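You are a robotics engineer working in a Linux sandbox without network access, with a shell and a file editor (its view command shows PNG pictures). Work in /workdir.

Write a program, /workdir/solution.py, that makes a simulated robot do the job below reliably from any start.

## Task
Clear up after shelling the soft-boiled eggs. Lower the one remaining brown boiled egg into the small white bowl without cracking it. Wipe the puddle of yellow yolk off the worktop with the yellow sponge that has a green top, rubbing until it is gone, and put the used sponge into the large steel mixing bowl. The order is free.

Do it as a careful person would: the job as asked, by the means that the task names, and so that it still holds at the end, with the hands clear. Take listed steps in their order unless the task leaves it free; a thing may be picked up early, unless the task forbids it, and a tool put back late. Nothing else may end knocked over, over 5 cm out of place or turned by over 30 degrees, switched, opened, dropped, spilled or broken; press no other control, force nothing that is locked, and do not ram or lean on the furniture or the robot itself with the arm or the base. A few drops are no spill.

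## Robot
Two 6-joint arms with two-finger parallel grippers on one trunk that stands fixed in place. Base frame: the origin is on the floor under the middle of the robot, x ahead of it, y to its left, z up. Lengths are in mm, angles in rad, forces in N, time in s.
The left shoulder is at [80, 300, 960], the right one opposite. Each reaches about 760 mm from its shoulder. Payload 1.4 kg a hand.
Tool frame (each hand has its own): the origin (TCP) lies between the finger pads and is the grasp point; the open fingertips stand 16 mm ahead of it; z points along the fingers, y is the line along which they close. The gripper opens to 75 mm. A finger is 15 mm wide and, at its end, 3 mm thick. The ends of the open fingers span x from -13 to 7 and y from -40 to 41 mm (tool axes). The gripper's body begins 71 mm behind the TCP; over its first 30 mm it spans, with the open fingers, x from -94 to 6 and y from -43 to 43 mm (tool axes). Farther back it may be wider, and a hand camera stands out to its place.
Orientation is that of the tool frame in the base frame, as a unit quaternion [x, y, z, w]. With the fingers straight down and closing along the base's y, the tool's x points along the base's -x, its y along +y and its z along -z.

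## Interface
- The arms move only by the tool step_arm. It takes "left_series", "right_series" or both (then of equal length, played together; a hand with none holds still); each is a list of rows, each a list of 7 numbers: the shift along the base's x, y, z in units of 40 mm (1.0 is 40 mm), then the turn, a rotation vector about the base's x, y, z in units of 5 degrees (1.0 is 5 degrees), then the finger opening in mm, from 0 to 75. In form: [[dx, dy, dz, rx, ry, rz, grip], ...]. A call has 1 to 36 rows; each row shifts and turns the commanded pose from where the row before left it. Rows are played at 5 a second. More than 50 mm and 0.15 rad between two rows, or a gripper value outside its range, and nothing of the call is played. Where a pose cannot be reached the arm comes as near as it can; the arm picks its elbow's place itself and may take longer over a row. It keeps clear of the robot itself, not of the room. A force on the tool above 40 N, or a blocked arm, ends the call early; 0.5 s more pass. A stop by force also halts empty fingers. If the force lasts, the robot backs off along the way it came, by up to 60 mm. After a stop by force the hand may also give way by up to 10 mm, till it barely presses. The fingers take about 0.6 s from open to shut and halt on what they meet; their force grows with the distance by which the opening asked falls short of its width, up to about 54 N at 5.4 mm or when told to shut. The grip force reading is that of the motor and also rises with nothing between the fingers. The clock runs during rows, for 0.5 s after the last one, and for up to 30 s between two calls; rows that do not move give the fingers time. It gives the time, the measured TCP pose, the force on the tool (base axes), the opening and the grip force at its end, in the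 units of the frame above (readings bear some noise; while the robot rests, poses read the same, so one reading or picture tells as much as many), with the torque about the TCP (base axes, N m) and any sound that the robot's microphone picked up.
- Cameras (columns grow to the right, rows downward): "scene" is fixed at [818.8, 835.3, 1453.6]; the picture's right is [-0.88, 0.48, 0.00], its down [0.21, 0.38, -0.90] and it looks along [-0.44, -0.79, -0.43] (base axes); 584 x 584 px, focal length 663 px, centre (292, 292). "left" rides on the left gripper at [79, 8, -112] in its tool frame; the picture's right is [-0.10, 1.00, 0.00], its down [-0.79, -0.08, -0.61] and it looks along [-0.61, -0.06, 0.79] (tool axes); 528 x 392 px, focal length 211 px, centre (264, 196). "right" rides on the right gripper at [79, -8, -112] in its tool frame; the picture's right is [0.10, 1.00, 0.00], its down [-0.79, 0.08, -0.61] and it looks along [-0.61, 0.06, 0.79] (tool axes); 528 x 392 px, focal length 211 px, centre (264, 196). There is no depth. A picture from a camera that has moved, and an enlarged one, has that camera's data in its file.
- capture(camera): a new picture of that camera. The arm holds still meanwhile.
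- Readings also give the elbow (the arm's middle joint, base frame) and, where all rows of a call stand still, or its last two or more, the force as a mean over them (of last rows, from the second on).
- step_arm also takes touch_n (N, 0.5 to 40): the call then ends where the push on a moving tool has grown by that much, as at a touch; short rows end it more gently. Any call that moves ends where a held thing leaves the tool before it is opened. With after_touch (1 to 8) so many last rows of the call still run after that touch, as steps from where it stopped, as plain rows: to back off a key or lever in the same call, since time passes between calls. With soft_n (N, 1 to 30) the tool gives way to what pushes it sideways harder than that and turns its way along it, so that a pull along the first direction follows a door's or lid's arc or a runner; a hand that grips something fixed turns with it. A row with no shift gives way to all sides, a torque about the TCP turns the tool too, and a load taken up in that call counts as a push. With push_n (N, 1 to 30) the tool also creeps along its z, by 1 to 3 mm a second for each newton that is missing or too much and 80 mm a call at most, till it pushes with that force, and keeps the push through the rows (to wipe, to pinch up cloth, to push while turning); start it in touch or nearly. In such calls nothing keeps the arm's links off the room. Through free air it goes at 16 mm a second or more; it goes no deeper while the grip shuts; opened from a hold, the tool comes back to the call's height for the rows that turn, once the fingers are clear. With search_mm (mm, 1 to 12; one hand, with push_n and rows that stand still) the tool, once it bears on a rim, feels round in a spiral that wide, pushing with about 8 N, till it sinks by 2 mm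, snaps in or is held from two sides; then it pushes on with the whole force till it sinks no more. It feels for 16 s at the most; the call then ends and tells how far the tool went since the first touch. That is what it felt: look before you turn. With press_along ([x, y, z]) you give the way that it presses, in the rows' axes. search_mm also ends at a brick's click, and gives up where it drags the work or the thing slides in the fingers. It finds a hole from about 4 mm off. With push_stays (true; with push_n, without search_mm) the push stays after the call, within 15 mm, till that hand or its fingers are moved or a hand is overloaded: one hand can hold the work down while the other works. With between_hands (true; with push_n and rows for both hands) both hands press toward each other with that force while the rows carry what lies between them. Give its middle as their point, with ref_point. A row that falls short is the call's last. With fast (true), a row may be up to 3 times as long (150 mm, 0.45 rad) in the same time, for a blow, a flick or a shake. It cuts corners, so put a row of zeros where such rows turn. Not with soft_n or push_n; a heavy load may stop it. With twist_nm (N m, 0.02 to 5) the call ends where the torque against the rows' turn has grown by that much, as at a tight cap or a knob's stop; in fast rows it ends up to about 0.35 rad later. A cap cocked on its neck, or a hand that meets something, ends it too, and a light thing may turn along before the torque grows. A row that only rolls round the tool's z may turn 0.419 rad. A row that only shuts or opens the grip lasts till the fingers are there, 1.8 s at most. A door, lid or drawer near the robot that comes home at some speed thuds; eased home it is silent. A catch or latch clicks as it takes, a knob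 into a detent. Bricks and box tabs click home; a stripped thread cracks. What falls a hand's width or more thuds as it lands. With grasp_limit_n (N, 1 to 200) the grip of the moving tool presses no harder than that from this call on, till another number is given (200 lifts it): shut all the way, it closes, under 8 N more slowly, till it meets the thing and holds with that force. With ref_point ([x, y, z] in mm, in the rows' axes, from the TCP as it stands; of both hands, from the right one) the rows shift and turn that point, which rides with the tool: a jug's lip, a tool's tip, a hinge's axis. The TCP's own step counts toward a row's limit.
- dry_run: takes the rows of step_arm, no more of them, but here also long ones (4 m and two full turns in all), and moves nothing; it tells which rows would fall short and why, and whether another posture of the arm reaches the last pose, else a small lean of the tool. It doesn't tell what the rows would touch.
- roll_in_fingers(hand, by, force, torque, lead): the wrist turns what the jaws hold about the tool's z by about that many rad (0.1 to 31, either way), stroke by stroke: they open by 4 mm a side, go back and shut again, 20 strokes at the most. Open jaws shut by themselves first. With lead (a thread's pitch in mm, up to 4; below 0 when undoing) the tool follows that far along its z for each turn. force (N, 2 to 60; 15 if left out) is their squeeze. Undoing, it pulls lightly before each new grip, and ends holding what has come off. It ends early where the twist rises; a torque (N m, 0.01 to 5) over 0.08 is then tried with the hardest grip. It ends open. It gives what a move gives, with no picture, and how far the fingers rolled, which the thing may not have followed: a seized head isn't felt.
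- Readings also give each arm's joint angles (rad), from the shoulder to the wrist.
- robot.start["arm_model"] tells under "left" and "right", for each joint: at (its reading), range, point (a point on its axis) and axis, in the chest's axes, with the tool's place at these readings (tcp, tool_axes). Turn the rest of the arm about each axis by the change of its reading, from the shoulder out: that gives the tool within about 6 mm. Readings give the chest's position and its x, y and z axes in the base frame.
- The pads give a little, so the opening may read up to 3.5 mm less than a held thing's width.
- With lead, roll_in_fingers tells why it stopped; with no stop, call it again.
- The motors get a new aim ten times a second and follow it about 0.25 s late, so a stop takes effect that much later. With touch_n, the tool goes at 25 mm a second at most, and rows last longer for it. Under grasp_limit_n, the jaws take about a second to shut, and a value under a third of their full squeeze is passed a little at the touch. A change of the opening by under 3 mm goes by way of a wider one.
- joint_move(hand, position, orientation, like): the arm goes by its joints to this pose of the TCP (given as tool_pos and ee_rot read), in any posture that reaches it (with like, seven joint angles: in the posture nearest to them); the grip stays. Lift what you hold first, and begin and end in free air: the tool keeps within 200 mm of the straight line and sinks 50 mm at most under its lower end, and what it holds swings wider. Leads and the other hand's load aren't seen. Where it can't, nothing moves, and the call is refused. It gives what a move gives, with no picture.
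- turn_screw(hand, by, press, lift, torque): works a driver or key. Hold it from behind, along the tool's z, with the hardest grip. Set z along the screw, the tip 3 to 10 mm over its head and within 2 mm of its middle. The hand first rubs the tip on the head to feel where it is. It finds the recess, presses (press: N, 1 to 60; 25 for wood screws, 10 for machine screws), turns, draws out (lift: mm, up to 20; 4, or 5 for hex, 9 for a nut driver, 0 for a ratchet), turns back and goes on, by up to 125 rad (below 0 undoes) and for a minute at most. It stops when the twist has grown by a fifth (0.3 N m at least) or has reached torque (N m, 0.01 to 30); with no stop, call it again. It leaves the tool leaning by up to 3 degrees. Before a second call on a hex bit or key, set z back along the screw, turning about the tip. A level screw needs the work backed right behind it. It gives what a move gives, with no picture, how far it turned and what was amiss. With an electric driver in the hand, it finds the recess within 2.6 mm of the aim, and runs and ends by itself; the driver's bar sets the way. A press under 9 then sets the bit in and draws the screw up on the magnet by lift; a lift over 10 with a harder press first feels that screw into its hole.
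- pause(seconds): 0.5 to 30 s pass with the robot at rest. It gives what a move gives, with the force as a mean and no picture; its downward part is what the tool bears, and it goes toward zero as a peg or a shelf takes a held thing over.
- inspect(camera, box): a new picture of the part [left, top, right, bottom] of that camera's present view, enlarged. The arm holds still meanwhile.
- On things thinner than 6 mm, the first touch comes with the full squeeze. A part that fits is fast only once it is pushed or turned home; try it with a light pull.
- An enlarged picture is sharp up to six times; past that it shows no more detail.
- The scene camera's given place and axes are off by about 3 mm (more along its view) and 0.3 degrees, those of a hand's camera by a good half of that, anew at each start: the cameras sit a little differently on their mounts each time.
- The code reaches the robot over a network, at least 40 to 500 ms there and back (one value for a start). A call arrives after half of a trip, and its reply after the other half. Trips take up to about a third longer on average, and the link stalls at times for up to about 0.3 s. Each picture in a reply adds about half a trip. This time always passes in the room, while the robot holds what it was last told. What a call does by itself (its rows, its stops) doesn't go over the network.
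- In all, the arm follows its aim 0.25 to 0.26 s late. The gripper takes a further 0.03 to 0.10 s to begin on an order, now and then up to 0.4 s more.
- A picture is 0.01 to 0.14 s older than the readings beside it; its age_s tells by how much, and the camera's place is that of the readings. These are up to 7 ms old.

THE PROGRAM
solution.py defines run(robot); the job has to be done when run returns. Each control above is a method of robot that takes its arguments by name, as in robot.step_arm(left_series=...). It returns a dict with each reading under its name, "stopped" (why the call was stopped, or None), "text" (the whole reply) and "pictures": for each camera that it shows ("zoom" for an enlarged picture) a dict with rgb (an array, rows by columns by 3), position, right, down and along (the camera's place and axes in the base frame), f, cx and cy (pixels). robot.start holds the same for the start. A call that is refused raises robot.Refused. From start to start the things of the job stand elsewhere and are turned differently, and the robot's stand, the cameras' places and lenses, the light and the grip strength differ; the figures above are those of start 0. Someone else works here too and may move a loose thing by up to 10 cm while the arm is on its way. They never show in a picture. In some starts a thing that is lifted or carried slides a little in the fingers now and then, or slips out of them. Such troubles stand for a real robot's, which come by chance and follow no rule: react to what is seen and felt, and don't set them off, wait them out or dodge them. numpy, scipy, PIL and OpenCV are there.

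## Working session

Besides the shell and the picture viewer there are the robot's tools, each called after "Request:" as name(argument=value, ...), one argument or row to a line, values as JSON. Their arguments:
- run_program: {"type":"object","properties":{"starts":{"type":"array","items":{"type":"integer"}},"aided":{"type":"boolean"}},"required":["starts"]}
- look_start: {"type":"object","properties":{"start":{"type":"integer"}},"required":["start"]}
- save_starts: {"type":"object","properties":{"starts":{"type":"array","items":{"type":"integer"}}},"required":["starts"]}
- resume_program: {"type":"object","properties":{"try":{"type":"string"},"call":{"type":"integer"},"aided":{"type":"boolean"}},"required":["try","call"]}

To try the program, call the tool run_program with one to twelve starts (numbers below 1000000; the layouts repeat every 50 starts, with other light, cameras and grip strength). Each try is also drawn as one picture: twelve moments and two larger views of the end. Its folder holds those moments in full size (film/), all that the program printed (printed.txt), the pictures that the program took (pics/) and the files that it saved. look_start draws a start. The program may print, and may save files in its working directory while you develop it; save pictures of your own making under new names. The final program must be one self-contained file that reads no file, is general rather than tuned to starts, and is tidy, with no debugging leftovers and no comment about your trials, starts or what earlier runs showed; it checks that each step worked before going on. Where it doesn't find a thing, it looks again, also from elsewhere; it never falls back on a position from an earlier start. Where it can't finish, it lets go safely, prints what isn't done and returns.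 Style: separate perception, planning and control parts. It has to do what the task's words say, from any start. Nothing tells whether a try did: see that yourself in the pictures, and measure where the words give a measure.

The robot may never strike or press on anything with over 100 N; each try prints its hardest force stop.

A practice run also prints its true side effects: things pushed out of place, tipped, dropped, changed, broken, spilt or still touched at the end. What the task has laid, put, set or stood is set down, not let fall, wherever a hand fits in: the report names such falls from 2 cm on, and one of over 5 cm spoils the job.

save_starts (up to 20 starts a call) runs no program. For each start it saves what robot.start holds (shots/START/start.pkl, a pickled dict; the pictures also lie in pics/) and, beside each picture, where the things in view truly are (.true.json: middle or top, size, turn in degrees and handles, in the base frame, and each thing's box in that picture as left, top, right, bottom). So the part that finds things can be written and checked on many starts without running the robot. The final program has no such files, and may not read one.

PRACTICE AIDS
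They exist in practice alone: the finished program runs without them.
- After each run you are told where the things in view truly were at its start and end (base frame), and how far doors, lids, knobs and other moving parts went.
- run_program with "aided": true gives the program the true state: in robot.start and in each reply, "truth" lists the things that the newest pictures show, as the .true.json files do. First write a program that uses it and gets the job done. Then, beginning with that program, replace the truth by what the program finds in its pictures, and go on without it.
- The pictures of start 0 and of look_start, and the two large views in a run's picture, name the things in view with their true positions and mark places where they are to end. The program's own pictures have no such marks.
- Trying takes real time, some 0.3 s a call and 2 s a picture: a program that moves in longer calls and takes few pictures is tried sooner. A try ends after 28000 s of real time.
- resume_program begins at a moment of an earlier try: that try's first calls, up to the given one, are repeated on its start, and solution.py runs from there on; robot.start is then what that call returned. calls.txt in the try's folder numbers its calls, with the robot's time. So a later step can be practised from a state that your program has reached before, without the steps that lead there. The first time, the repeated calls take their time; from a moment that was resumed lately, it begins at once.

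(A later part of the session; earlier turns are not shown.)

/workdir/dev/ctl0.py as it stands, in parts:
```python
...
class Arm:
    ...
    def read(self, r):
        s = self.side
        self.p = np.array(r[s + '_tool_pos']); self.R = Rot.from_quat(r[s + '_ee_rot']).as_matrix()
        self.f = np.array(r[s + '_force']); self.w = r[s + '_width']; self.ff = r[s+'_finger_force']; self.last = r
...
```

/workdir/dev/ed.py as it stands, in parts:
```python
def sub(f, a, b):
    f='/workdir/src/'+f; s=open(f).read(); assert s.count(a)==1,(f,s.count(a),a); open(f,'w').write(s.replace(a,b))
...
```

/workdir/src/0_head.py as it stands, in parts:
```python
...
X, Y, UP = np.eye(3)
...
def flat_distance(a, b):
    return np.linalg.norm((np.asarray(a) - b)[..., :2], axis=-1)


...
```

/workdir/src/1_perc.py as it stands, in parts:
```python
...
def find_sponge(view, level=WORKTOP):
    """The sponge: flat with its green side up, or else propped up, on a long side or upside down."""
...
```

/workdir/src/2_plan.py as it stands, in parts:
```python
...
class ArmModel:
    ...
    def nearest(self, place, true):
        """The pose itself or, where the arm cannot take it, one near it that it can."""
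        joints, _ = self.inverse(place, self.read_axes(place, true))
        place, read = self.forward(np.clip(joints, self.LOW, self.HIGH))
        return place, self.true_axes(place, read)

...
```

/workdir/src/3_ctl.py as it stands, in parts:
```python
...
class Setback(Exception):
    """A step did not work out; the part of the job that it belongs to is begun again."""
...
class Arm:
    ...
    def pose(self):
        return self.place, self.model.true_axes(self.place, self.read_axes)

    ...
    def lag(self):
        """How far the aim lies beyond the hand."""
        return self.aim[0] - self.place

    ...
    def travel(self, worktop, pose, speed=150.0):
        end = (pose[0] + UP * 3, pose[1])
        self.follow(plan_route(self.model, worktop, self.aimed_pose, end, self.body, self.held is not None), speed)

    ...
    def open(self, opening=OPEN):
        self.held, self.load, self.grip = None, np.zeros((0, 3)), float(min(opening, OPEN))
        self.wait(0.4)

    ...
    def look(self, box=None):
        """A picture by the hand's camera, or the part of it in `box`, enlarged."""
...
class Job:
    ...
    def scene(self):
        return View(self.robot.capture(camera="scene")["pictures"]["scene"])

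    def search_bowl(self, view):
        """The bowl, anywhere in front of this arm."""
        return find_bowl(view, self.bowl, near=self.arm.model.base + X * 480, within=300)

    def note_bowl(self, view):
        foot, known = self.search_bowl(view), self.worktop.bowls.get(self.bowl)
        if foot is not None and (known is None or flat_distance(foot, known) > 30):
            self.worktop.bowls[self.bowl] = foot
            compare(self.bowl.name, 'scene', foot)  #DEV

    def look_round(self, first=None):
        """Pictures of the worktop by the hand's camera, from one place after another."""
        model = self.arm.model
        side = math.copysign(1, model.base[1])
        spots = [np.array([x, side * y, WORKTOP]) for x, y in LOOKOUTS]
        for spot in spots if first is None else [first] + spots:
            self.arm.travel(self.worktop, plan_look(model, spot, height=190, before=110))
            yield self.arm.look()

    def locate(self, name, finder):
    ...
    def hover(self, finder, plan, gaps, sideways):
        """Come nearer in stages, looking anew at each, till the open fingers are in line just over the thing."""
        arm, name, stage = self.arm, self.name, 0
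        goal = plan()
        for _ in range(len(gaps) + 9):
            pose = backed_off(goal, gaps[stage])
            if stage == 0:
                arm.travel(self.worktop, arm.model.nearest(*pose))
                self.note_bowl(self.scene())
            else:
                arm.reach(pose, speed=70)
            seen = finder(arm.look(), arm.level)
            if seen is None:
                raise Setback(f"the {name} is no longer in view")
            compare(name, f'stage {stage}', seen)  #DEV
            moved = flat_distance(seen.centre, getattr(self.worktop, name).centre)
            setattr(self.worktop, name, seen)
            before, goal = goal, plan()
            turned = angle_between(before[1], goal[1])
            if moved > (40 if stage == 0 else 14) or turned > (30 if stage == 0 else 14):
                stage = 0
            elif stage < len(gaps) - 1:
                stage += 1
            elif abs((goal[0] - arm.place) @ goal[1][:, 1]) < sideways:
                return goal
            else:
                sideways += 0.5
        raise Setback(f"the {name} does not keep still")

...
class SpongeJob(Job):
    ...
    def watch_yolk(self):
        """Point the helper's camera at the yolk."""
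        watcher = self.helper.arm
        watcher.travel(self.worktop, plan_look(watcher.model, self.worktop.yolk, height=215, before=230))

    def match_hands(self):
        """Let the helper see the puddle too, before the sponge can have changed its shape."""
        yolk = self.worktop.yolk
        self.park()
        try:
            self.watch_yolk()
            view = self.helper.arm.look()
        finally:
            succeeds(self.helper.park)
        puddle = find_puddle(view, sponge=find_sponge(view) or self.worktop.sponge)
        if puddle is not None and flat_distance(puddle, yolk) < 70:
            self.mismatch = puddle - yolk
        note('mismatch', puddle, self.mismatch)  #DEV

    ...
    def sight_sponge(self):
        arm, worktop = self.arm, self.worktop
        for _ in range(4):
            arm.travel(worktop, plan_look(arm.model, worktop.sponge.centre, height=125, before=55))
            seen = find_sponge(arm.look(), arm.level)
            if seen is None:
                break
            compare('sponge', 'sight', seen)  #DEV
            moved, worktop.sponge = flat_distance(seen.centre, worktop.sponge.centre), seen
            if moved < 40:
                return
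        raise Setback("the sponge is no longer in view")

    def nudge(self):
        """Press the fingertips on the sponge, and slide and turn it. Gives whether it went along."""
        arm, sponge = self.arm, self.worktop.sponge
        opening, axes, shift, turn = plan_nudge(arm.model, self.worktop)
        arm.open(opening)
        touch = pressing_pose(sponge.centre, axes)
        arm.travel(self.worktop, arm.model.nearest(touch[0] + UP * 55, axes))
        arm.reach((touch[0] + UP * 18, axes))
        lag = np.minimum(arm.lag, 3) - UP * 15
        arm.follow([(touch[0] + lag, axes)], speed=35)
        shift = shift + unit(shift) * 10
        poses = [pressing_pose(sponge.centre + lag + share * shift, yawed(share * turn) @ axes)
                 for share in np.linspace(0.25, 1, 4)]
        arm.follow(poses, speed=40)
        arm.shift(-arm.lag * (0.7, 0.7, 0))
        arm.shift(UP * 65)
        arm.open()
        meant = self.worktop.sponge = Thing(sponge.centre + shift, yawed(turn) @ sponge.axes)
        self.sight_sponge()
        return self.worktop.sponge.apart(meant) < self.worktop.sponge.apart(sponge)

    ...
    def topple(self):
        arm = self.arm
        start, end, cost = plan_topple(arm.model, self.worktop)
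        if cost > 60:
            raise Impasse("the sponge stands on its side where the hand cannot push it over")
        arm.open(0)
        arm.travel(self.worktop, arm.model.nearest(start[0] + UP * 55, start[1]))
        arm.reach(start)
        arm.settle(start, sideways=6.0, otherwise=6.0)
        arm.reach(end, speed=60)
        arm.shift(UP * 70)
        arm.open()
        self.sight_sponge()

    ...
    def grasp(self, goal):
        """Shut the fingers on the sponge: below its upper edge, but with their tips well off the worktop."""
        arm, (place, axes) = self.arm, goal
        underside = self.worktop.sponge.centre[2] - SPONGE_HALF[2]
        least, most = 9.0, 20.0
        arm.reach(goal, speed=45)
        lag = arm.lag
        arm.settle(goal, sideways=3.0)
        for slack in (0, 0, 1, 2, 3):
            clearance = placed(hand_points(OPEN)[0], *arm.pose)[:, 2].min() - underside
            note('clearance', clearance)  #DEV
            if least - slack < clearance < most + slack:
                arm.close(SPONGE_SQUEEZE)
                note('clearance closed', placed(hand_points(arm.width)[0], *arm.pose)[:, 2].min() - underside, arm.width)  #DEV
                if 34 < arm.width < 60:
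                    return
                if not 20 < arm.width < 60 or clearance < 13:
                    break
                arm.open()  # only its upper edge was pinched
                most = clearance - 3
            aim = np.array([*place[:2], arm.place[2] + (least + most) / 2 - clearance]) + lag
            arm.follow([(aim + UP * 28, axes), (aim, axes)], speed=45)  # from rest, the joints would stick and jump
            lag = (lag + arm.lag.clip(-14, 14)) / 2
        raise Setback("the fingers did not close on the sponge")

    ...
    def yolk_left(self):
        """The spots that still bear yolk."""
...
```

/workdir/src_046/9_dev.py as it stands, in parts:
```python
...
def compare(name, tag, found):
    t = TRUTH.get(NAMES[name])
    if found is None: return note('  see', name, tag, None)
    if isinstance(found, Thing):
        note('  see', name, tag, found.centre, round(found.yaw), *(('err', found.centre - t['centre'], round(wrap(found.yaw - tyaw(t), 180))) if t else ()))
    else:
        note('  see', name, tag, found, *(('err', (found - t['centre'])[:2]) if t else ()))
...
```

```bash
cd /workdir && sed -n 326,340p src/3_ctl.py; cat src/1_perc.py; cat src/9_dev.py; cat dev/ed.py; cat build.sh
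```

```text
            elif abs((goal[0] - arm.place) @ goal[1][:, 1]) < sideways:
                return goal
            else:
                sideways += 0.5
        raise Setback(f"the {name} does not keep still")

    def sight_bowl(self):
        """Find the bowl from close by. Gives the picture, and how far the bowl was from its last known place."""
        arm, shape, bowls, confirmed = self.arm, self.bowl, self.worktop.bowls, False
        for _ in range(4):
            arm.travel(self.worktop, plan_bowl_look(arm.model, self.worktop, shape, arm.camera, arm.body), speed=120)
            view = arm.look()
            foot = find_bowl(view, shape, bowls[shape], 140, arm.level, slack=15)
            if foot is None and confirmed:  # glare may wash out the rim of a bowl that another picture has shown
                foot = find_bowl(view, shape, bowls[shape], 14, arm.level, slack=15, strictness=0.7)
# ======================================================================================
# Perception
# ======================================================================================

class View:
    """A picture with its camera's geometry and two colour measures that ignore brightness."""

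    def __init__(self, picture):
        self.rgb = np.ascontiguousarray(picture["rgb"], dtype=np.uint8)
        self.origin = np.array(picture["position"], float)
        self.axes = np.array([picture[key] for key in ("right", "down", "along")], float)
        self.focal = float(picture["f"])
        self.middle = np.array([picture["cx"], picture["cy"]]) - 0.5
        self.size = np.array(self.rgb.shape[1::-1])
        smooth = cv2.GaussianBlur(self.rgb.astype(np.float32) / 255, (0, 0), 0.7)
        self.value = smooth.max(axis=2)
        scale = np.maximum(self.value, 0.15)
        self.redness = (smooth[..., 0] - smooth[..., 1]) / scale
        self.yellowness = (smooth[..., 1] - smooth[..., 2]) / scale
        self.clear = np.ones(self.value.shape, bool)  # not hidden by the camera's own hand or its load

    def turn(self, matrix, pivot):
        self.origin = pivot + matrix @ (self.origin - pivot)
        self.axes = self.axes @ matrix.T

    def project(self, points):
        local = (points - self.origin) @ self.axes.T
        return local[..., :2] / np.maximum(local[..., 2:], 1.0) * self.focal + self.middle

    def rays(self, pixels):
        return unit((pixels - self.middle) / self.focal @ self.axes[:2] + self.axes[2])

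    def on_level(self, pixels, height):
        rays = self.rays(pixels)
        return self.origin + rays * (height - self.origin[2]) / np.minimum(rays[..., 2:], -1e-3)

    def box_round(self, points):
        """Left, top, right and bottom of the part of the picture that shows these points."""
        pixels = self.project(points).clip(0, self.size)
        return [int(edge) for edge in (*pixels.min(axis=0), *pixels.max(axis=0))]

    def shows(self, pixels, border=0):
        return np.all((pixels >= border) & (pixels <= self.size - 1 - border), axis=-1)

    def sees(self, points):
        """1 for each point that is in plain view, else 0."""
        return sample(self.clear, self.project(points))

    def silhouette(self, points):
        """The part of the picture that the convex hull of these points covers."""
        points = points[(points - self.origin) @ self.axes[2] > 20]
        mask = np.zeros(self.value.shape, np.uint8)
        if len(points):
            cv2.fillConvexPoly(mask, cv2.convexHull(self.project(points).round().astype(np.int32)), 1)
        return mask > 0


def sample(image, pixels):
    return map_coordinates(image, [pixels[..., 1], pixels[..., 0]], output=np.float32, order=1)


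def egg_colour(view):
    return ((view.redness > 0.21) & (view.yellowness > 0.06) & (view.yellowness < 0.42)
            & (view.redness + view.yellowness > 0.42))


def yolk_colour(view):
    return (view.redness > 0.13) & (view.yellowness > 0.44) & (view.redness + view.yellowness > 0.66)


def green_colour(view):
    return (view.redness < -0.1) & (view.yellowness > 0.02)


def foam_colour(view):
    pale = (view.value > 0.88) & (view.yellowness > 0.25) & (view.redness < 0.12)  # in full light
    return pale | (view.yellowness > 0.36) & (view.yellowness < 0.6) & (view.redness < 0.25)


def sponge_colour(view):
    both = (green_colour(view) | foam_colour(view)).astype(np.uint8)
    return cv2.morphologyEx(both, cv2.MORPH_CLOSE, disc(3)) > 0


def blobs(mask, least, opening=3):
    """The connected patches of a mask, the largest first, each as a mask."""
    mask = mask.astype(np.uint8)
    if opening:
        mask = cv2.morphologyEx(mask, cv2.MORPH_OPEN, disc(opening))
    count, labels, stats, _ = cv2.connectedComponentsWithStats(mask)
    order = sorted(range(1, count), key=lambda i: -stats[i, cv2.CC_STAT_AREA])
    return [labels == i for i in order[:40] if stats[i, cv2.CC_STAT_AREA] >= least]


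def disc(size):
    return cv2.getStructuringElement(cv2.MORPH_ELLIPSE, (size, size))


def grown(mask, pixels):
    return cv2.dilate(mask.astype(np.uint8), disc(2 * pixels + 1)) > 0


def pixels_of(mask):
    return np.argwhere(mask)[:, ::-1].astype(float)


# ---- Convex things, by their outline

BEARINGS = circle(48)[:, :2]


def outline(pixels):
    """How far a set of pixels extends along each bearing."""
    return (pixels @ BEARINGS.T).max(axis=0)


def egg_surface():
    along, around = grid(np.linspace(0, math.pi, 21), np.linspace(0, 2 * math.pi, 28, endpoint=False)).T
    girth = np.sin(along) * (1 - 0.1 * np.cos(along))
    return np.column_stack([np.cos(along), girth * np.cos(around), girth * np.sin(around)]) * EGG_HALF


def sponge_surface(low, high, corner=8.0, edge=2.0):
    """The rounded corners of the sponge's slice between two heights."""
    points = []
    for sx, sy, angle in grid((-1, 1), (-1, 1), np.linspace(0, math.pi / 2, 5)):
        for z, radius in ((low, corner - edge), (low + edge, corner), (high - edge, corner), (high, corner - edge)):
            points.append([sx * (SPONGE_HALF[0] - corner + radius * math.cos(angle)),
                           sy * (SPONGE_HALF[1] - corner + radius * math.sin(angle)), z])
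    return np.array(points)


EGG_SURFACE = egg_surface()
SPONGE_SURFACE = sponge_surface(-SPONGE_HALF[2], SPONGE_HALF[2])
SCOURER_SURFACE = sponge_surface(SPONGE_HALF[2] - SCOURER, SPONGE_HALF[2])
FOAM_SURFACE = sponge_surface(-SPONGE_HALF[2], SPONGE_HALF[2] - SCOURER)


def fit_outline(view, parts, height, rest=np.eye(3), yaws=(0, 45, 90, 135), lean=1.5, turn=math.inf):
    """Fit a body that rests with its middle at about this height to (mask, surface) pairs.

    Gives the thing, if it fits at all, and the misfit in mm. Where the picture's border cuts an
    outline, that stretch is left out. The body may `lean` and `turn` from its `rest` by about so many degrees.
    """
    seen = []
    for mask, surface in parts:
        pixels = pixels_of(mask)
        whole = view.shows(pixels[(pixels @ BEARINGS.T).argmax(axis=0)], 2)
        seen.append((outline(pixels) + 0.3, whole, surface @ rest.T))
    if seen[0][1].mean() < 0.5:
        return None, math.inf
    pixels = pixels_of(parts[0][0])
    ray = view.rays(pixels.mean(axis=0))
    spread = np.linalg.norm(view.rays(pixels) - ray, axis=1).max()
    middle = seen[0][2].mean(axis=0)
    distance = 0.85 * np.linalg.norm(seen[0][2] - middle, axis=1).max() / spread
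    start = view.origin + ray * distance - middle
    mm_per_pixel = distance * (ray @ view.axes[2]) ** 1.5 / view.focal
    noise = 1.2 + 0.8 / mm_per_pixel

    def axes(v):
        return rotation(np.radians([v[4], v[5], 0.0])) @ yawed(v[3])

    def gaps(v):
        turned = axes(v).T
        return np.concatenate([(outline(view.project(surface @ turned + v[:3])) - extent)[whole]
                               for extent, whole, surface in seen])

    def residuals(v):
        ratio = gaps(v) / noise
        return np.concatenate([ratio / (1 + ratio ** 2) ** 0.25, [(v[2] - height) / 3.0, v[3] / turn], v[4:] / lean])

    best = min((least_squares(residuals, [*start, yaw, 0.0, 0.0], max_nfev=30, ftol=1e-3) for yaw in yaws),
               key=lambda fit: fit.cost).x
    misfit = np.abs(gaps(best)).mean() * mm_per_pixel + max(abs(best[2] - height) - 10, 0) / 8
    return (Thing(best[:3], axes(best) @ rest), misfit) if misfit < 4.5 else (None, math.inf)


def may_lie_on_worktop(view, mask, height, reach):
    """Whether a patch fits a thing at this height that extends over (least, most) from its middle."""
    pixels = pixels_of(mask)
    ray = view.rays(pixels.mean(axis=0))
    spread = np.linalg.norm(view.rays(pixels) - ray, axis=1).max()
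    places = view.origin + np.outer(np.linspace(*reach, 40) / spread, ray)
    return np.any(in_work_area(places) & (np.abs(places[:, 2] - height) < 22))


def egg_patches(view):
    yolk = grown(yolk_colour(view), 1)
    tint = view.redness + 0.5 * view.yellowness  # strong on the shaded side
    glow = tint * view.value  # strong on the lit side
    for rough in blobs(egg_colour(view) & ~yolk, 50, opening=5):
        near = grown(rough, 2 + int(0.1 * math.sqrt(rough.sum())))
        around = grown(near, 3) & ~near
        shaded, lit = (measure > 0.5 * (np.percentile(measure[rough], 60) + max(np.median(measure[around]), floor))
                       for measure, floor in ((tint, 0.2), (glow, 0.1)))
        for patch in blobs(near & (shaded | lit) & ~yolk, 50, opening=5)[:1]:
            yield patch
            neck = 1 + 2 * int(0.25 * math.sqrt(patch.sum()))  # by which its mirror image in the worktop may hang on
            yield from blobs(binary_fill_holes(patch), 0.8 * patch.sum(), opening=neck)


def find_egg(view, level=WORKTOP, known=None):
    """The egg. From low down, its outline does not tell how it is turned; that is then taken from `known`."""
    height = level + EGG_HALF[2] - 1
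    turned = dict(yaws=(20, 110, 200, 290)) if known is None else dict(rest=yawed(known.yaw), yaws=(0,), turn=6.0)
    fits = [fit_outline(view, [(mask, EGG_SURFACE)], height, lean=0.3, **turned)
            for mask in egg_patches(view) if may_lie_on_worktop(view, mask, height, (18, 33))]
    return min(fits, key=lambda fit: fit[1], default=(None, math.inf))[0]


def likeness(view, sponge, mask, green):
    """The share of a patch's pixels that have the colour which the sponge would give them."""
    whole, scourer, foam = (view.silhouette(surface @ sponge.axes.T + sponge.centre)
                            for surface in (SPONGE_SURFACE, SCOURER_SURFACE, FOAM_SURFACE))
    if (view.origin - sponge.centre) @ sponge.axes[:, 2] < SPONGE_HALF[2] - SCOURER:
        scourer &= ~foam
    return (whole & mask & (scourer == green)).sum() / (whole & view.clear | mask).sum()


def find_sponge(view, level=WORKTOP):
    """The sponge: flat with its green side up, or else propped up, on a long side or upside down."""
    green, found = green_colour(view), [(0.0, None)]
    for mask in blobs(sponge_colour(view), 120):
        scourer = blobs(mask & green, 25, opening=2)
        if not scourer:
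            continue
        whole, top = (mask, SPONGE_SURFACE), (scourer[0], SCOURER_SURFACE)
        if may_lie_on_worktop(view, mask, level + 24, (30, 70)):
            for quarters, propped in ((0, 0), (0, 18), (1, 0), (2, 0), (3, 0), (2, 18)):
                rest = about(X, quarters * math.pi / 2)
                sponge = fit_outline(view, [whole] if quarters else [whole, top],
                                     level + np.abs(rest[2]) @ SPONGE_HALF + propped, rest, lean=1.5 + propped)[0]
                match = 0.0 if sponge is None else likeness(view, sponge, mask, green) - propped / 400
                note('sponge likeness', float(match), quarters)  #DEV
                if match > 0.86:
                    return sponge
                if match > 0.7:
                    found.append((match, sponge))
        if top[0].sum() > 80 and may_lie_on_worktop(view, top[0], level + 28, (28, 66)):
            sponge, misfit = fit_outline(view, [top], level + SPONGE_HALF[2])  # the foam may blend with yolk or glare
            found.append((0.7 - misfit / 10, sponge))
    return max(found, key=lambda entry: entry[0])[1]


def find_caught_sponge(view, known):
    """The sponge, taken to be turned as is known: seen from low down, its outline does not tell."""
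    fits = [fit_outline(view, [(mask, SPONGE_SURFACE)], known.centre[2], known.axes, yaws=(0,), lean=1.0, turn=0.5)
            for mask in blobs(sponge_colour(view), 120) if (mask & covered_by(view, known, 0)).any()]
    return min(fits, key=lambda fit: fit[1], default=(None, math.inf))[0]


# ---- Yolk, by its colour

def covered_by(view, thing, margin, surface=SPONGE_SURFACE):
    """The part of the picture that a thing covers, when enlarged by the margin."""
    return view.silhouette((surface + margin * np.sign(surface)) @ thing.axes.T + thing.centre)


def find_puddle(view, level=WORKTOP, sponge=None):
    """The middle of the largest patch of wet yolk on the worktop."""
    mask = yolk_colour(view) & (view.value > 0.5)
    if sponge is not None:
        mask &= ~covered_by(view, sponge, 6)
    for patch in blobs(mask, 25):
        points = view.on_level(pixels_of(patch), level + 2)
        _, radius = cv2.minEnclosingCircle(points[:, :2].astype(np.float32))
        if np.all(in_work_area(points)) and 9 < radius < 85:
            return np.array([*np.median(points[:, :2], axis=0), level])
    return None


def find_smears(view, centres, radius, covered):
    """The spots round these places on the worktop that bear yolk, one for each square mm, and the share seen.

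    The first place is the puddle's. Farther than `radius` in front of it, the worktop ends.
    """
    low, high = centres.min(axis=0) - radius, centres.max(axis=0) + radius
    xs, ys = np.arange(centres[0, 0] - radius, high[0]), np.arange(low[1], high[1])
    spots = grid(xs, ys, [centres[0, 2]]).reshape(len(xs), len(ys), 3)
    pixels = view.project(spots)
    inside = np.any([flat_distance(spots, centre) <= radius for centre in centres], axis=0)
    seen = inside & (sample(view.clear & ~covered, pixels) > 0.99)
    if not seen.any():
        return spots[seen], 0.0
    red, yellow = (sample(image, pixels) for image in (view.redness, view.yellowness))
    red, yellow = red - np.median(red[seen]), yellow - np.median(yellow[seen])
    tint, yellowish = red + yellow, seen & (yellow > 0.06)
    stains = yellowish & (red > 0.07) & (tint > 0.19)
    stains = cv2.morphologyEx(stains.astype(np.uint8), cv2.MORPH_OPEN, np.ones((2, 2))) > 0
    drops = yellowish & (tint - median_filter(tint, 11) > 0.13) & (flat_distance(spots, centres[0]) < 0.9 * radius)
    return spots[stains | drops], seen.sum() / inside.sum()


# ---- Bowls, by the edges of their rim and wall

class Edges:
    """Tells how well the edges of a picture run along given curves."""

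    def __init__(self, view, blur):
        self.view = view
        grey = np.log(view.rgb.astype(np.float32).mean(axis=2) + 25)
        grey = cv2.GaussianBlur(grey, (0, 0), 0.8)
        dv, du = np.gradient(grey)
        strength = du ** 2 + dv ** 2
        weight = view.clear * max(1, blur / 1.6) / (strength + 0.035 * np.sqrt(strength) + 1e-5)
        self.fields = [cv2.GaussianBlur(field * weight, (0, 0), blur) for field in (du ** 2 - dv ** 2, 2 * du * dv)]
        self.clutter = cv2.GaussianBlur(np.abs(grey - cv2.GaussianBlur(grey, (0, 0), 2.0)), (0, 0), 1.0) * view.clear

    def along(self, points, tangents):
        """From 1 on a sharp edge along the curve, over 0 on a blank, to -1 on one across it."""
        pixels = self.view.project(points)
        u, v = np.moveaxis(unit(self.view.project(points + tangents) - pixels), -1, 0)
        cos, sin = (sample(field, pixels) for field in self.fields)
        return cos * (v ** 2 - u ** 2) - sin * 2 * u * v


def bowl_flanks(view, shape, feet):
    """The two curves along which the camera sees the wall end, for a bowl at each of these places."""
    radii, heights = np.array(shape.wall[1:]).T
    z = np.linspace(0.25, 0.85, 7) * shape.height
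    r = np.interp(z, heights, radii)
    x, y, height = (view.origin - feet).T[..., None, None]
    cosine = (r - np.gradient(r, z) * (z - height)) / np.maximum(np.hypot(x, y), 1)
    angle = np.arctan2(y, x) + np.array([[-1], [1]]) * np.arccos(np.clip(cosine, -1, 1))
    return feet[:, None, None] + np.stack([r * np.cos(angle), r * np.sin(angle), z + 0 * angle], axis=-1), cosine < 1


def bowl_score(edges, shape, feet, count):
    """How well the picture shows this bowl at each of these places: an unbroken rim round a smooth inside."""
    ring = circle(count)
    top = feet[:, None] + UP * shape.height
    outer, inner = (edges.along(top + ring * radius, np.cross(UP, ring))
                    for radius in (shape.radius, shape.radius - shape.lip))
    unbroken = minimum_filter1d(np.maximum(outer, inner), 1 + count // 14, mode="wrap").clip(0)
    in_view = edges.view.sees(top + ring * shape.radius).mean(axis=1)
    rim = (0.35 * unbroken + 0.3 * outer + 0.15 * inner).mean(axis=1) / np.maximum(in_view, 0.6)
    points, exposed = bowl_flanks(edges.view, shape, feet)
    flanks = (edges.along(points, unit(np.gradient(points, axis=2))) * exposed).mean(axis=(1, 2))
    mouth = top + ring * np.resize((0.3, 0.8, 0.55, 0.7), count)[:, None] * (shape.radius - shape.lip)
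    clutter = (sample(edges.clutter, edges.view.project(mouth)).mean(axis=1)
               / np.maximum(edges.view.sees(mouth).mean(axis=1), 0.1))
    return rim + 0.2 * flanks - 2 * clutter


def find_bowl(view, shape, near, within, level=WORKTOP, slack=0.0, strictness=1.0):
    """The middle of the bowl's foot. `slack` is how far its height may differ from the level."""
    steps = np.arange(-within, within + 1, 7)
    feet = grid(near[0] + steps, near[1] + steps, level + np.unique([-0.55 * slack, 0, 0.55 * slack]))
    top = feet + UP * shape.height
    feet = feet[in_work_area(feet) & view.shows(view.project(top), -80) & (unit(view.origin - top)[:, 2] > 0.2)]
    if not len(feet):
        return None
    pixels_per_mm = view.focal / np.linalg.norm(view.origin - (*near[:2], level + shape.height))
    stages = [(step, Edges(view, np.clip(0.5 + 0.5 * step * pixels_per_mm, 0.7, 7))) for step in (7, 3.5, 1.5, 0.5)]
    rough, found = bowl_score(stages[0][1], shape, feet, 36), []
    for _ in range(4):
        foot = feet[rough.argmax()]
        rough[np.linalg.norm(feet - foot, axis=1) < 16] = -1
        for step, edges in stages[1:]:
            steps = np.arange(-3, 4) * step
            tries = foot + grid(steps, steps, steps if slack else [0])
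            tries = tries[np.abs(tries[:, 2] - level) <= slack]
            scores = bowl_score(edges, shape, tries, 92)
            foot = tries[scores.argmax()]
        found.append((scores.max(), foot))
    score, foot = max(found, key=lambda entry: entry[0])
    note(shape.name, float(score), float(max([s for s, f in found if flat_distance(f, foot) > 25], default=0)))  #DEV
    return foot if score > strictness * shape.least_score else None


def covered_by_bowl(view, shape, foot):
    """The part of the picture that a bowl covers, with a margin."""
    rings = [foot + UP * height + circle(24) * (radius + 12) for radius, height in shape.wall]
    return view.silhouette(np.vstack(rings))


def share_in_bowl(view, mask, shape, foot):
    """How much of a bowl's mouth a colour mask fills."""
    mouth = view.silhouette(foot + UP * shape.height + circle(36) * (shape.radius - shape.lip))
    return (mask & mouth).sum() / max(mouth.sum(), 1)


# ---- The room's straight edges, which show how a hand's camera is truly turned

def straight_edges(view):
    """For each straight edge in a hand's picture, the normal of its plane of sight and a weight."""
    grey = cv2.createCLAHE(3.0, (4, 4)).apply(cv2.cvtColor(view.rgb, cv2.COLOR_RGB2GRAY))
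    lines = cv2.createLineSegmentDetector().detect(grey)[0]
    ends = np.zeros((0, 2, 2)) if lines is None else lines.reshape(-1, 2, 2).astype(float)
    length = np.linalg.norm(ends[:, 0] - ends[:, 1], axis=1)
    usable = (sample(view.clear, ends.mean(axis=1)) > 0.5) & (length > 14)
    rays = view.rays(ends[usable])
    return unit(np.cross(rays[:, 0], rays[:, 1])), np.minimum(length[usable], 60) / 30




# ---- development only
import pickle, sys
np.set_printoptions(precision=1, suppress=True, linewidth=200)
TRUTH, KEPT, LOGF = {}, [], []
NAMES = {'egg': 'boiled egg', 'white bowl': 'cereal bowl', 'steel bowl': 'steel mixing bowl', 'sponge': 'sponge'}
_print = print
def note(*a):
    if not LOGF: LOGF.append(open('log.txt', 'w'))
    _print(*[f'{x:.2f}' if isinstance(x, float) else x for x in a], file=LOGF[0], flush=True)
    if a[0] == 'RESULT': _print(*a)
def print(*a):
    if not a[0].startswith('Done'): note('!!', *a); _print(*a)
class Recorder:
    def __init__(self, robot):
        self.r, self.start, self.Refused = robot, robot.start, robot.Refused
        self.eat(robot.start)
    def eat(self, reply):
        for t in reply.pop('truth', []):
            old = TRUTH.get(t['name'])
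            TRUTH[t['name']] = t
            if old and 'bowl' in t['name'] and np.linalg.norm(np.subtract(old['centre'], t['centre'])) > 1.5: note('MOVED', t['name'], old['centre'], t['centre'])
        return reply
    def __getattr__(self, n):
        return lambda **k: self.eat(getattr(self.r, n)(**k))
def tyaw(t):
    if 'corners' not in t: return t['yaw']
    c = np.array(t['corners']); a, b = c[0]-c[1], c[2]-c[1]
    d = a if np.linalg.norm(a[:2]) > np.linalg.norm(b[:2]) else b
    return wrap(math.degrees(math.atan2(d[1], d[0])), 180)
def trace(arm, r, n):
    t = TRUTH.get('boiled egg' if arm.side == 'left' else 'sponge')
    extra = {k: v for k, v in r.items() if isinstance(v, str) and k not in ('text', 'stopped')}
    p, A = arm.pose
    tt = f"| {np.array(t['centre']).astype(int)} y{tyaw(t):.0f} {t.get('top_z','')} tool {np.round((t['centre'] - p) @ A).astype(int)}" if t else ''
    f = sys._getframe(2); names = []
    while f and len(names) < 3: names.append(f.f_code.co_name); f = f.f_back
    note(f"{r['clock']:.0f} {arm.side[0]} {'<'.join(x for x in names if x != 'follow')} {n}", p, f"h{math.degrees(math.atan2(-A[0,1],A[1,1])):.0f} t{math.degrees(math.acos(-A[2,2])):.0f}", 'lag', np.round(arm.lag).astype(int), f"F{np.linalg.norm(r[arm.side+'_force']):.0f} w{arm.width} {r[arm.side+'_finger_force']}", tt, extra or '')
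def compare(name, tag, found):
    t = TRUTH.get(NAMES[name])
    if found is None: return note('  see', name, tag, None)
    if isinstance(found, Thing):
        note('  see', name, tag, found.centre, round(found.yaw), *(('err', found.centre - t['centre'], round(wrap(found.yaw - tyaw(t), 180))) if t else ()))
    else:
        note('  see', name, tag, found, *(('err', (found - t['centre'])[:2]) if t else ()))
def keep(arm, view):
    f = sys._getframe(2)
    KEPT.append(dict(rgb=view.rgb, position=view.origin, right=view.axes[0], down=view.axes[1], along=view.axes[2], f=view.focal, cx=view.middle[0]+.5, cy=view.middle[1]+.5,
                     side=arm.side, pose=arm.pose, read=arm.read_axes, level=arm.level, width=arm.width, held=arm.held and (arm.held.centre, arm.held.axes), truth=dict(TRUTH), tag=f.f_code.co_name))
    pickle.dump(KEPT[-1], open(f'view{len(KEPT)-1:02d}.pkl', 'wb'))
    note('  view', len(KEPT) - 1, f.f_code.co_name, 'offsets', np.degrees(arm.model.offsets))
def finale(robot, worktop):
    if worktop.yolk is not None:
        u, v = np.clip(View(robot.start['pictures']['scene']).project(worktop.yolk), 90, 584 - 90)
        robot.inspect(camera='scene', box=[int(u - 90), int(v - 90), int(u + 90), int(v + 90)])
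def sub(f, a, b):
    f='/workdir/src/'+f; s=open(f).read(); assert s.count(a)==1,(f,s.count(a),a); open(f,'w').write(s.replace(a,b))
def between(f, a, b, new):
    f='/workdir/src/'+f; s=open(f).read(); assert s.count(a)==1,(f,s.count(a),a); i=s.index(a); j=s.index(b,i+1) if b else len(s); open(f,'w').write(s[:i]+new+s[j:])
H,PE,PL,C,DV='0_head.py','1_perc.py','2_plan.py','3_ctl.py','9_dev.py'
#!/bin/bash
cd /workdir
if [ "$1" = final ]; then cat src/[0-3]*.py | grep -v '#DEV' > solution.py; else cat src/[0-9]*.py > solution.py; fi
python3 -m py_compile solution.py && wc -l solution.py
```

```bash
cd /workdir && grep -n -i "MOVED\|nudge\|sight\|steel" runs/050_660/log.txt | head -40; cat runs/050_660/printed.txt | tail -20
```

```text
grep: runs/050_660/log.txt: No such file or directory
cat: runs/050_660/printed.txt: No such file or directory
```

```bash
cd /workdir && ls -d runs/050_* ; d=$(ls -d runs/050_*660*); grep -n -i "MOVED\|nudge\|sight\|steel" $d/log.txt | cut -c1-220 | head -50
```

```text
runs/050_start622
runs/050_start660
runs/050_start671
runs/050_start678
runs/050_start679
runs/050_start681
runs/050_start682
runs/050_start683
runs/050_start685
runs/050_start686
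runs/050_start687
runs/050_start688
6:steel bowl 0.46 0.00
7:  see steel bowl scene [ 599.6 -376.   900. ] err [ 2.6 -8. ]
39:39 l travel<sight_bowl 21 [ 502.6  370.6 1036.8] h9 t37 lag [0 2 7] F4 w45.2 11.3 | [ 512  374 1037] y1  tool [-8  2  6] 
40:  view 5 sight_bowl offsets [ 0.  -3.4 -1.   1.4]
57:56 l travel<sight_bowl 6 [ 529.6  388.4 1019.3] h11 t37 lag [0 0 4] F6 w54.2 0.1 | [538 391 928] y-14  tool [48  1 78] 
58:  view 7 sight_bowl offsets [ 0.  -3.5 -1.   1.4]
63:steel bowl 0.52 0.00
81:MOVED steel mixing bowl [597.0, -368.0, 950.0] [588.0, -302.0, 950.0]
82:86 r travel<sight_sponge 26 [ 582.1  -83.6 1033.6] h22 t39 lag [-1  3 -6] F9 w74.9 0.0 | [635 -62 916] y-84 932.0 tool [ 29   0 128] 
83:  view 10 sight_sponge offsets [-0.5  5.4 -0.1 -1.4]
85:  see sponge sight [639.9 -47.4 932.4] 97 err [ 4.9 14.6 16.4] 1
87:nudge 3.57 (np.float64(52.0), np.float64(0.0)) 30.00 [-0.  0.  0.] -60.00
88:89 r wait<open<nudge 2 [ 581.1  -83.3 1029.2] h22 t38 lag [ 0  3 -1] F2 w32.0 0.1 | [635 -62 916] y-84 932.0 tool [ 24  -1 125] 
89:91 r travel<nudge 9 [ 632.5  -55.7 1024.1] h53 t53 lag [ 0 -1 -6] F16 w32.0 0.1 | [635 -62 916] y-84 932.0 tool [88 -5 63] 
90:MOVED steel mixing bowl [588.0, -302.0, 950.0] [592.0, -307.0, 966.0]
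91:93 r reach<nudge 7 [631.3 -52.9 969.2] h53 t51 lag [ 2 -5  3] F8 w32.0 0.0 | [635 -62 916] y-84 932.0 tool [45 -9 29] 
92:MOVED steel mixing bowl [592.0, -307.0, 966.0] [590.0, -300.0, 968.0]
93:95 r nudge<make_grippable 4 [635.3 -53.1 962.5] h54 t54 lag [  0  -9 -14] F8 w32.0 0.0 | [638 -62 917] y-82 937.0 tool [40 -8 22] 
94:MOVED steel mixing bowl [590.0, -300.0, 968.0] [601.0, -342.0, 950.0]
95:99 r nudge<make_grippable 18 [635.7 -50.8 966.7] h-6 t54 lag [ -5   0 -18] F6 w32.0 0.1 | [642 -66 916] y39 932.0 tool [ 36 -16  36] 
96:100 r shift<nudge 3 [637.4 -50.8 966.4] h-6 t54 lag [ -3   0 -18] F8 w32.0 0.1 | [642 -66 916] y38 932.0 tool [ 37 -16  35] 
97:102 r shift<nudge 7 [ 635.   -53.5 1021.4] h-7 t52 lag [-1  3 -8] F5 w32.0 0.0 | [642 -66 916] y38 932.0 tool [ 78 -12  71] 
98:104 r wait<open<nudge 2 [ 634.8  -52.8 1011.8] h-7 t52 lag [-1  2  1] F5 w74.9 0.1 | [642 -66 916] y38 932.0 tool [ 70 -12  66] 
99:106 r travel<sight_sponge 8 [ 589.8  -69.  1025. ] h23 t40 lag [0 0 3] F13 w74.9 0.1 | [642 -66 916] y38 932.0 tool [ 32 -18 115] 
100:  view 11 sight_sponge offsets [-0.6  5.5 -0.1 -1.5]
102:  see sponge sight [647.1 -55.7 935. ] 37 err [ 5.1 10.3 19. ] 0
105:steel bowl 0.41 0.00
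335:707 r travel<sight_bowl 15 [ 539.2 -366.2 1091.4] h-7 t41 lag [ 1 -1 -1] F10 w47.6 6.6 | [ 546 -363 1071] y-8 1088.0 tool [ 9  4 20] 
336:  view 38 sight_bowl offsets [-0.6  5.5 -0.2 -1.6]
337:steel bowl 0.49 0.30
338:  see steel bowl hand [ 603.1 -347.   915. ] err [ 2.1 -5. ]
342:steel bowl 0.50 0.00
343:  see steel bowl over [ 622.6 -343.   905.8] err [21.6 -1. ]
345:714 r travel<sight_bowl 9 [ 561.1 -344.7 1104.9] h-5 t41 lag [-3  2  0] F10 w47.6 6.4 | [ 573 -345 1106] y-5 1124.0 tool [-10   1   7] 
346:  view 40 sight_bowl offsets [-0.6  5.5 -0.2 -1.6]
347:steel bowl 0.22 0.20
348:  see steel bowl hand None
349:steel bowl 0.48 0.00
350:steel bowl 0.48 0.00
351:  see steel bowl locate [ 603.6 -350.5  900. ] err [ 2.6 -8.5]
353:718 r travel<sight_bowl 4 [ 559.8 -346.7 1083.2] h-5 t40 lag [-1  0  7] F7 w47.6 6.5 | [ 566 -345 1061] y-6 1079.0 tool [10  2 21] 
354:  view 41 sight_bowl offsets [-0.6  5.6 -0.2 -1.6]
355:steel bowl 0.45 0.00
356:  see steel bowl hand [ 604.1 -345.5  912.5] err [ 3.1 -3.5]
360:steel bowl 0.44 0.00
361:  see steel bowl over [ 628.1 -344.   922. ] err [27.1 -2. ]
363:726 r travel<sight_bowl 12 [ 544.3 -340.9 1100.9] h-5 t43 lag [0 0 2] F7 w47.6 5.7 | [ 556 -341 1095] y-4 1113.0 tool [-4  1 12] 
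364:  view 43 sight_bowl offsets [-0.5  5.5 -0.2 -1.5]
365:steel bowl 0.33 0.20
366:  see steel bowl hand [ 594.6 -343.5  902.8] err [-6.4 -1.5]
```

```bash
cd /workdir && d=runs/050_start660; sed -n 103,150p $d/log.txt | cut -c1-190; echo; for f in runs/04[7-9]_*/log.txt runs/050_*/log.txt; do echo $(dirname $f | cut -d/ -f2) $(grep "^clearance" $f | sed 's/clearance//' | tr '\n' ';'); done
```

```text
sponge grasp cost 0.28
108 r travel<hover 5 [ 609.7  -81.8 1022.3] h37 t45 lag [ 2 -1  4] F13 w74.9 0.1 | [642 -66 916] y38 932.0 tool [ 50  -7 100] 
steel bowl 0.41 0.00
  view 12 hover offsets [-0.7  5.6 -0.2 -1.7]
sponge likeness 0.92 0
  see sponge stage 0 [644.5 -57.  936. ] 38 err [ 2.5  9.  20. ] 0
110 r reach<hover 5 [ 625.4  -74.1 1002. ] h37 t46 lag [ 2  1 -9] F11 w74.9 0.2 | [642 -66 916] y38 932.0 tool [50 -3 73] 
  view 13 hover offsets [-0.7  5.6 -0.2 -1.7]
sponge likeness 0.93 0
  see sponge stage 1 [642.5 -54.6 935.4] 38 err [ 0.5 11.4 19.4] 0
112 r reach<hover 3 [626.2 -70.7 988.4] h38 t45 lag [-1  3 -8] F14 w74.9 0.0 | [642 -66 916] y38 932.0 tool [40 -6 62] 
  view 14 hover offsets [-0.7  5.6 -0.2 -1.7]
sponge likeness 0.93 0
  see sponge stage 1 [643.3 -52.6 935.2] 38 err [ 1.3 13.4 19.2] 0
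114 r reach<hover 4 [624.2 -67.6 973.5] h38 t45 lag [-2  2  7] F13 w74.9 0.1 | [642 -66 916] y38 932.0 tool [ 30 -10  51] 
  view 15 hover offsets [-0.7  5.6 -0.2 -1.7]
sponge likeness 0.92 0
  see sponge stage 1 [643.  -52.8 937.4] 37 err [ 1.  13.2 21.4] 0
116 r reach<grasp 6 [641.1 -54.6 966. ] h38 t47 lag [-2  2 -7] F9 w74.9 0.0 | [642 -66 916] y38 932.0 tool [41 -9 30] 
116 r shift<settle 2 [639.5 -53.4 954.7] h38 t46 lag [-1  1 -4] F3 w74.9 0.1 | [642 -66 916] y38 932.0 tool [ 32 -11  23] 
clearance 17.81
118 r shift<close 3 [639.5 -53.7 955. ] h38 t46 lag [ 0  1 -2] F3 w74.9 0.0 | [642 -66 916] y38 932.0 tool [ 32 -11  23] 
122 r wait<close<grasp 2 [641.8 -53.  958. ] h37 t47 lag [-3  0 -5] F2 w33.1 5.7 | [644 -65 918] y38 935.0 tool [ 33 -11  23] 
123 r wait<close<grasp 2 [641.7 -52.9 958.3] h37 t47 lag [-3  0 -6] F4 w33.1 5.5 | [644 -65 918] y38 935.0 tool [ 33 -11  24] 
clearance closed 21.46 33.10
124 r wait<open<grasp 2 [640.3 -54.1 957.8] h37 t46 lag [-1  1 -5] F1 w74.5 0.0 | [643 -65 916] y38 932.0 tool [ 33 -10  26] 
126 r grasp<pick_up 9 [638.4 -54.  944.6] h37 t46 lag [0 2 0] F0 w74.5 0.1 | [643 -65 916] y38 932.0 tool [ 22 -12  18] 
clearance 7.59
129 r grasp<pick_up 10 [639.9 -54.  940.4] h37 t45 lag [0 2 5] F7 w74.5 0.1 | [643 -65 916] y38 932.0 tool [ 20 -11  14] 
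clearance 3.28
132 r grasp<pick_up 10 [640.5 -54.2 942.8] h37 t45 lag [0 1 7] F6 w74.5 0.0 | [643 -65 916] y38 932.0 tool [ 22 -10  16] 
clearance 5.63
134 r grasp<pick_up 10 [639.4 -54.  945.7] h37 t45 lag [1 1 7] F8 w74.5 0.1 | [643 -65 916] y38 932.0 tool [ 24 -11  18] 
clearance 8.49
135 r shift<close 3 [639.6 -54.2 941.5] h37 t45 lag [0 1 7] F8 w74.5 0.0 | [643 -65 916] y38 932.0 tool [ 21 -11  15] 
138 r wait<close<grasp 2 [639.7 -53.6 943.8] h37 t45 lag [0 0 5] F14 w47.6 6.1 | [642 -64 917] y38 934.0 tool [ 22 -10  16] 
139 r wait<close<grasp 2 [639.8 -54.  943.4] h38 t45 lag [0 0 5] F8 w47.6 6.1 | [642 -64 917] y38 934.0 tool [22 -9 15] 
clearance closed 6.34 47.60
141 r shift<pick_up 8 [593.5 -56.1 969.1] h38 t45 lag [-1  3  7] F1 w47.6 6.1 | [598 -66 943] y38 960.0 tool [ 20 -11  17] 
144 r travel<stand_by 8 [555.1 -88.  978.8] h36 t44 lag [ 2 -2  5] F7 w47.6 5.3 | [558 -94 953] y36 970.0 tool [19 -7 18] 
renewed aim [ 1.5 -1.5  5.4]
148 l travel<watch_yolk 14 [ 350.7  156.8 1116.7] h-26 t40 lag [ 3 -2  1] F4 w54.2 0.1 | [538 391 928] y-14  tool [ 69 294 186] 
  view 16 look_at_yolk offsets [-0.  -3.7 -1.   1.3]
  view 17 look_at_yolk offsets [-0.  -3.7 -1.   1.3]
smears 4249 seen 1.00
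151 r travel<rub 10 [558.5  52.8 984.2] h35 t46 lag [ 0  3 -5] F7 w47.6 5.8 | [566  39 956] y36 974.0 tool [ 21 -16  18] 
154 r reach<rub 9 [561.9  57.9 942.3] h36 t47 lag [ -3   1 -15] F4 w47.6 6.0 | [570  43 916] y36 933.0 tool [ 20 -17  17] 
154 r shift<touch_down 2 [563.3  59.2 940.3] h35 t47 lag [ -6  -1 -18] F7 w47.6 6.7 | [571  44 916] y36 932.0 tool [ 20 -17  15] 

047_start108 5.37 50.80; 7.40 48.30; 5.97 49.50; 12.64 42.60; 20.38 35.90;
047_start620 27.87 3.10; 25.21 0.60; 23.13 0.10; 13.15 0.00; 6.83 0.00; 26.84 22.30; 22.02 36.90; 18.40 38.70;
047_start622 29.12 2.50; 22.39 0.00; 11.57 0.00; 28.04 24.50; 18.73 37.70; 17.35 38.60;
047_start623 3.48 47.90; 8.11 47.00; 17.38 37.50;
047_start625 27.43 28.80; 14.82 45.10; 15.35 45.60;
047_start626 31.37 0.00; 23.06 0.00; 14.71 0.00; 12.89 0.00; 8.65 0.00; 29.02 25.90; 14.70 43.80; 18.46 37.80;
047_start660 37.25 0.00; 28.69 1.20; 26.25 0.40; 10.90 0.00; 27.85 18.70; 24.50 8.20; 28.06 1.60; 25.06 0.00; 6.80 0.00; 32.68 0.00; 31.87 0.00; 29.60 0.00; 25.28 0.00; 10.99 0.00; 28.14 8.20; 30.74 0.00; 27.34 0.00; 4.93 0.00; 25.09 31.60; 20.54 34.30; 20.55 36.30;
047_start702 29.46 29.00; 24.02 38.00; 20.12 41.50;
050_start622 15.94; closed 18.15 34.60;
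050_start660 17.81; closed 21.46 33.10; 7.59; 3.28; 5.63; 8.49; closed 6.34 47.60;
050_start671 11.87; closed 14.92 42.30;
050_start678 14.29; closed 15.70 40.60;
050_start679 13.12; closed 14.99 42.50;
050_start681 17.12; closed 22.01 30.00; 9.60; closed 10.38 47.50;
050_start682 16.44; closed 17.15 38.60;
050_start683 14.84; closed 18.32 40.60;
050_start685 13.68; closed 17.81 37.20;
050_start686 15.13; closed 15.66 40.60;
050_start687 13.26; closed 15.07 41.80;
050_start688 13.56; closed 15.31 43.80;
```

```bash
cd /workdir && cp -r src src_050 && cat > /tmp/e.py <<'EOF'
exec(open('/workdir/dev/ed.py').read())
sub(C, '''    def note_bowl(self, view):
        foot, known = self.search_bowl(view), self.worktop.bowls.get(self.bowl)
        if foot is not None and (known is None or flat_distance(foot, known) > 30):
            self.worktop.bowls[self.bowl] = foot
            compare(self.bowl.name, 'scene', foot)  #DEV
''', '''    def note_bowl(self, view):
        """Gives whether the picture shows the bowl at a new place."""
        foot, known = self.search_bowl(view), self.worktop.bowls.get(self.bowl)
        if foot is None or known is not None and flat_distance(foot, known) < 30:
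            return False
        self.worktop.bowls[self.bowl] = foot
        compare(self.bowl.name, 'scene', foot)  #DEV
        return True

    def come_over(self, pose):
        """Bring the hand above a pose that was planned for the bowl's known place."""
        self.arm.travel(self.worktop, self.arm.model.nearest(pose[0] + UP * 55, pose[1]))
        if self.note_bowl(self.scene()):
            raise Setback(f"the {self.bowl.name} has been moved")
''')
sub(C, '''        arm.travel(self.worktop, arm.model.nearest(touch[0] + UP * 55, axes))
''', '''        self.come_over(touch)
''')
sub(C, '''        arm.travel(self.worktop, arm.model.nearest(start[0] + UP * 55, start[1]))
''', '''        self.come_over(start)
''')
sub(C, '''            seen = find_sponge(arm.look(), arm.level)
            if seen is None:
                break
''', '''            self.note_bowl(self.scene())
            seen = find_sponge(arm.look(), arm.level)
            if seen is None:
                break
''')
sub(C, '''            self.watch_yolk()
            spots = self.yolk_left()
''', '''            self.watch_yolk()
            self.note_bowl(self.scene())
            spots = self.yolk_left()
''')
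sub(C, "lag = (lag + arm.lag.clip(-14, 14)) / 2", "lag = 0.25 * lag + 0.75 * arm.lag.clip(-14, 14)")
EOF
python3 /tmp/e.py && ./build.sh && cat summ.py && grep -l "^nudge" runs/04[23]_*/log.txt runs/04[4-9]_*/log.txt runs/050_*/log.txt 2>/dev/null | sed 's/.*start//; s/\/.*//' | awk '{print $1%50}' | sort -n | uniq -c
```

```text
1924 solution.py
import sys,re,glob,os
for d in sorted(glob.glob(f'runs/{sys.argv[1]}_*'),key=lambda d:int(d.split('start')[1])):
    if len(sys.argv)>2 and d.split('start')[1] not in sys.argv[2:]: continue
    L=open(d+'/log.txt').read().split('\n'); sq=lambda s:re.sub(r'\[ ','[',re.sub(r' +',' ',s))
    print('==',d,'smears',[int(l.split()[1]) for l in L if l.startswith('smears')],[l for l in L if l.startswith('RESULT')])
    out=[]
    for l in L:
        if l.startswith(('egg held','down at','MOVED','!!','nudge','SLID')): out.append(sq(l)[:110])
        if l.startswith('set down'): w=l.split(); out.append(f'plan t{w[3][:-3]} a{w[5][:-3]} gap{w[10][:-1]}')
        if l.startswith('mismatch'): out.append('mis'+sq(l[l.rindex('['):]))
        if 'heard' in l: out.append(l.split()[0]+l[l.index('{'):])
    print('  ',' | '.join(out))
      2 2
      4 10
      1 20
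      1 23
      1 25
      1 26
      1 33
```

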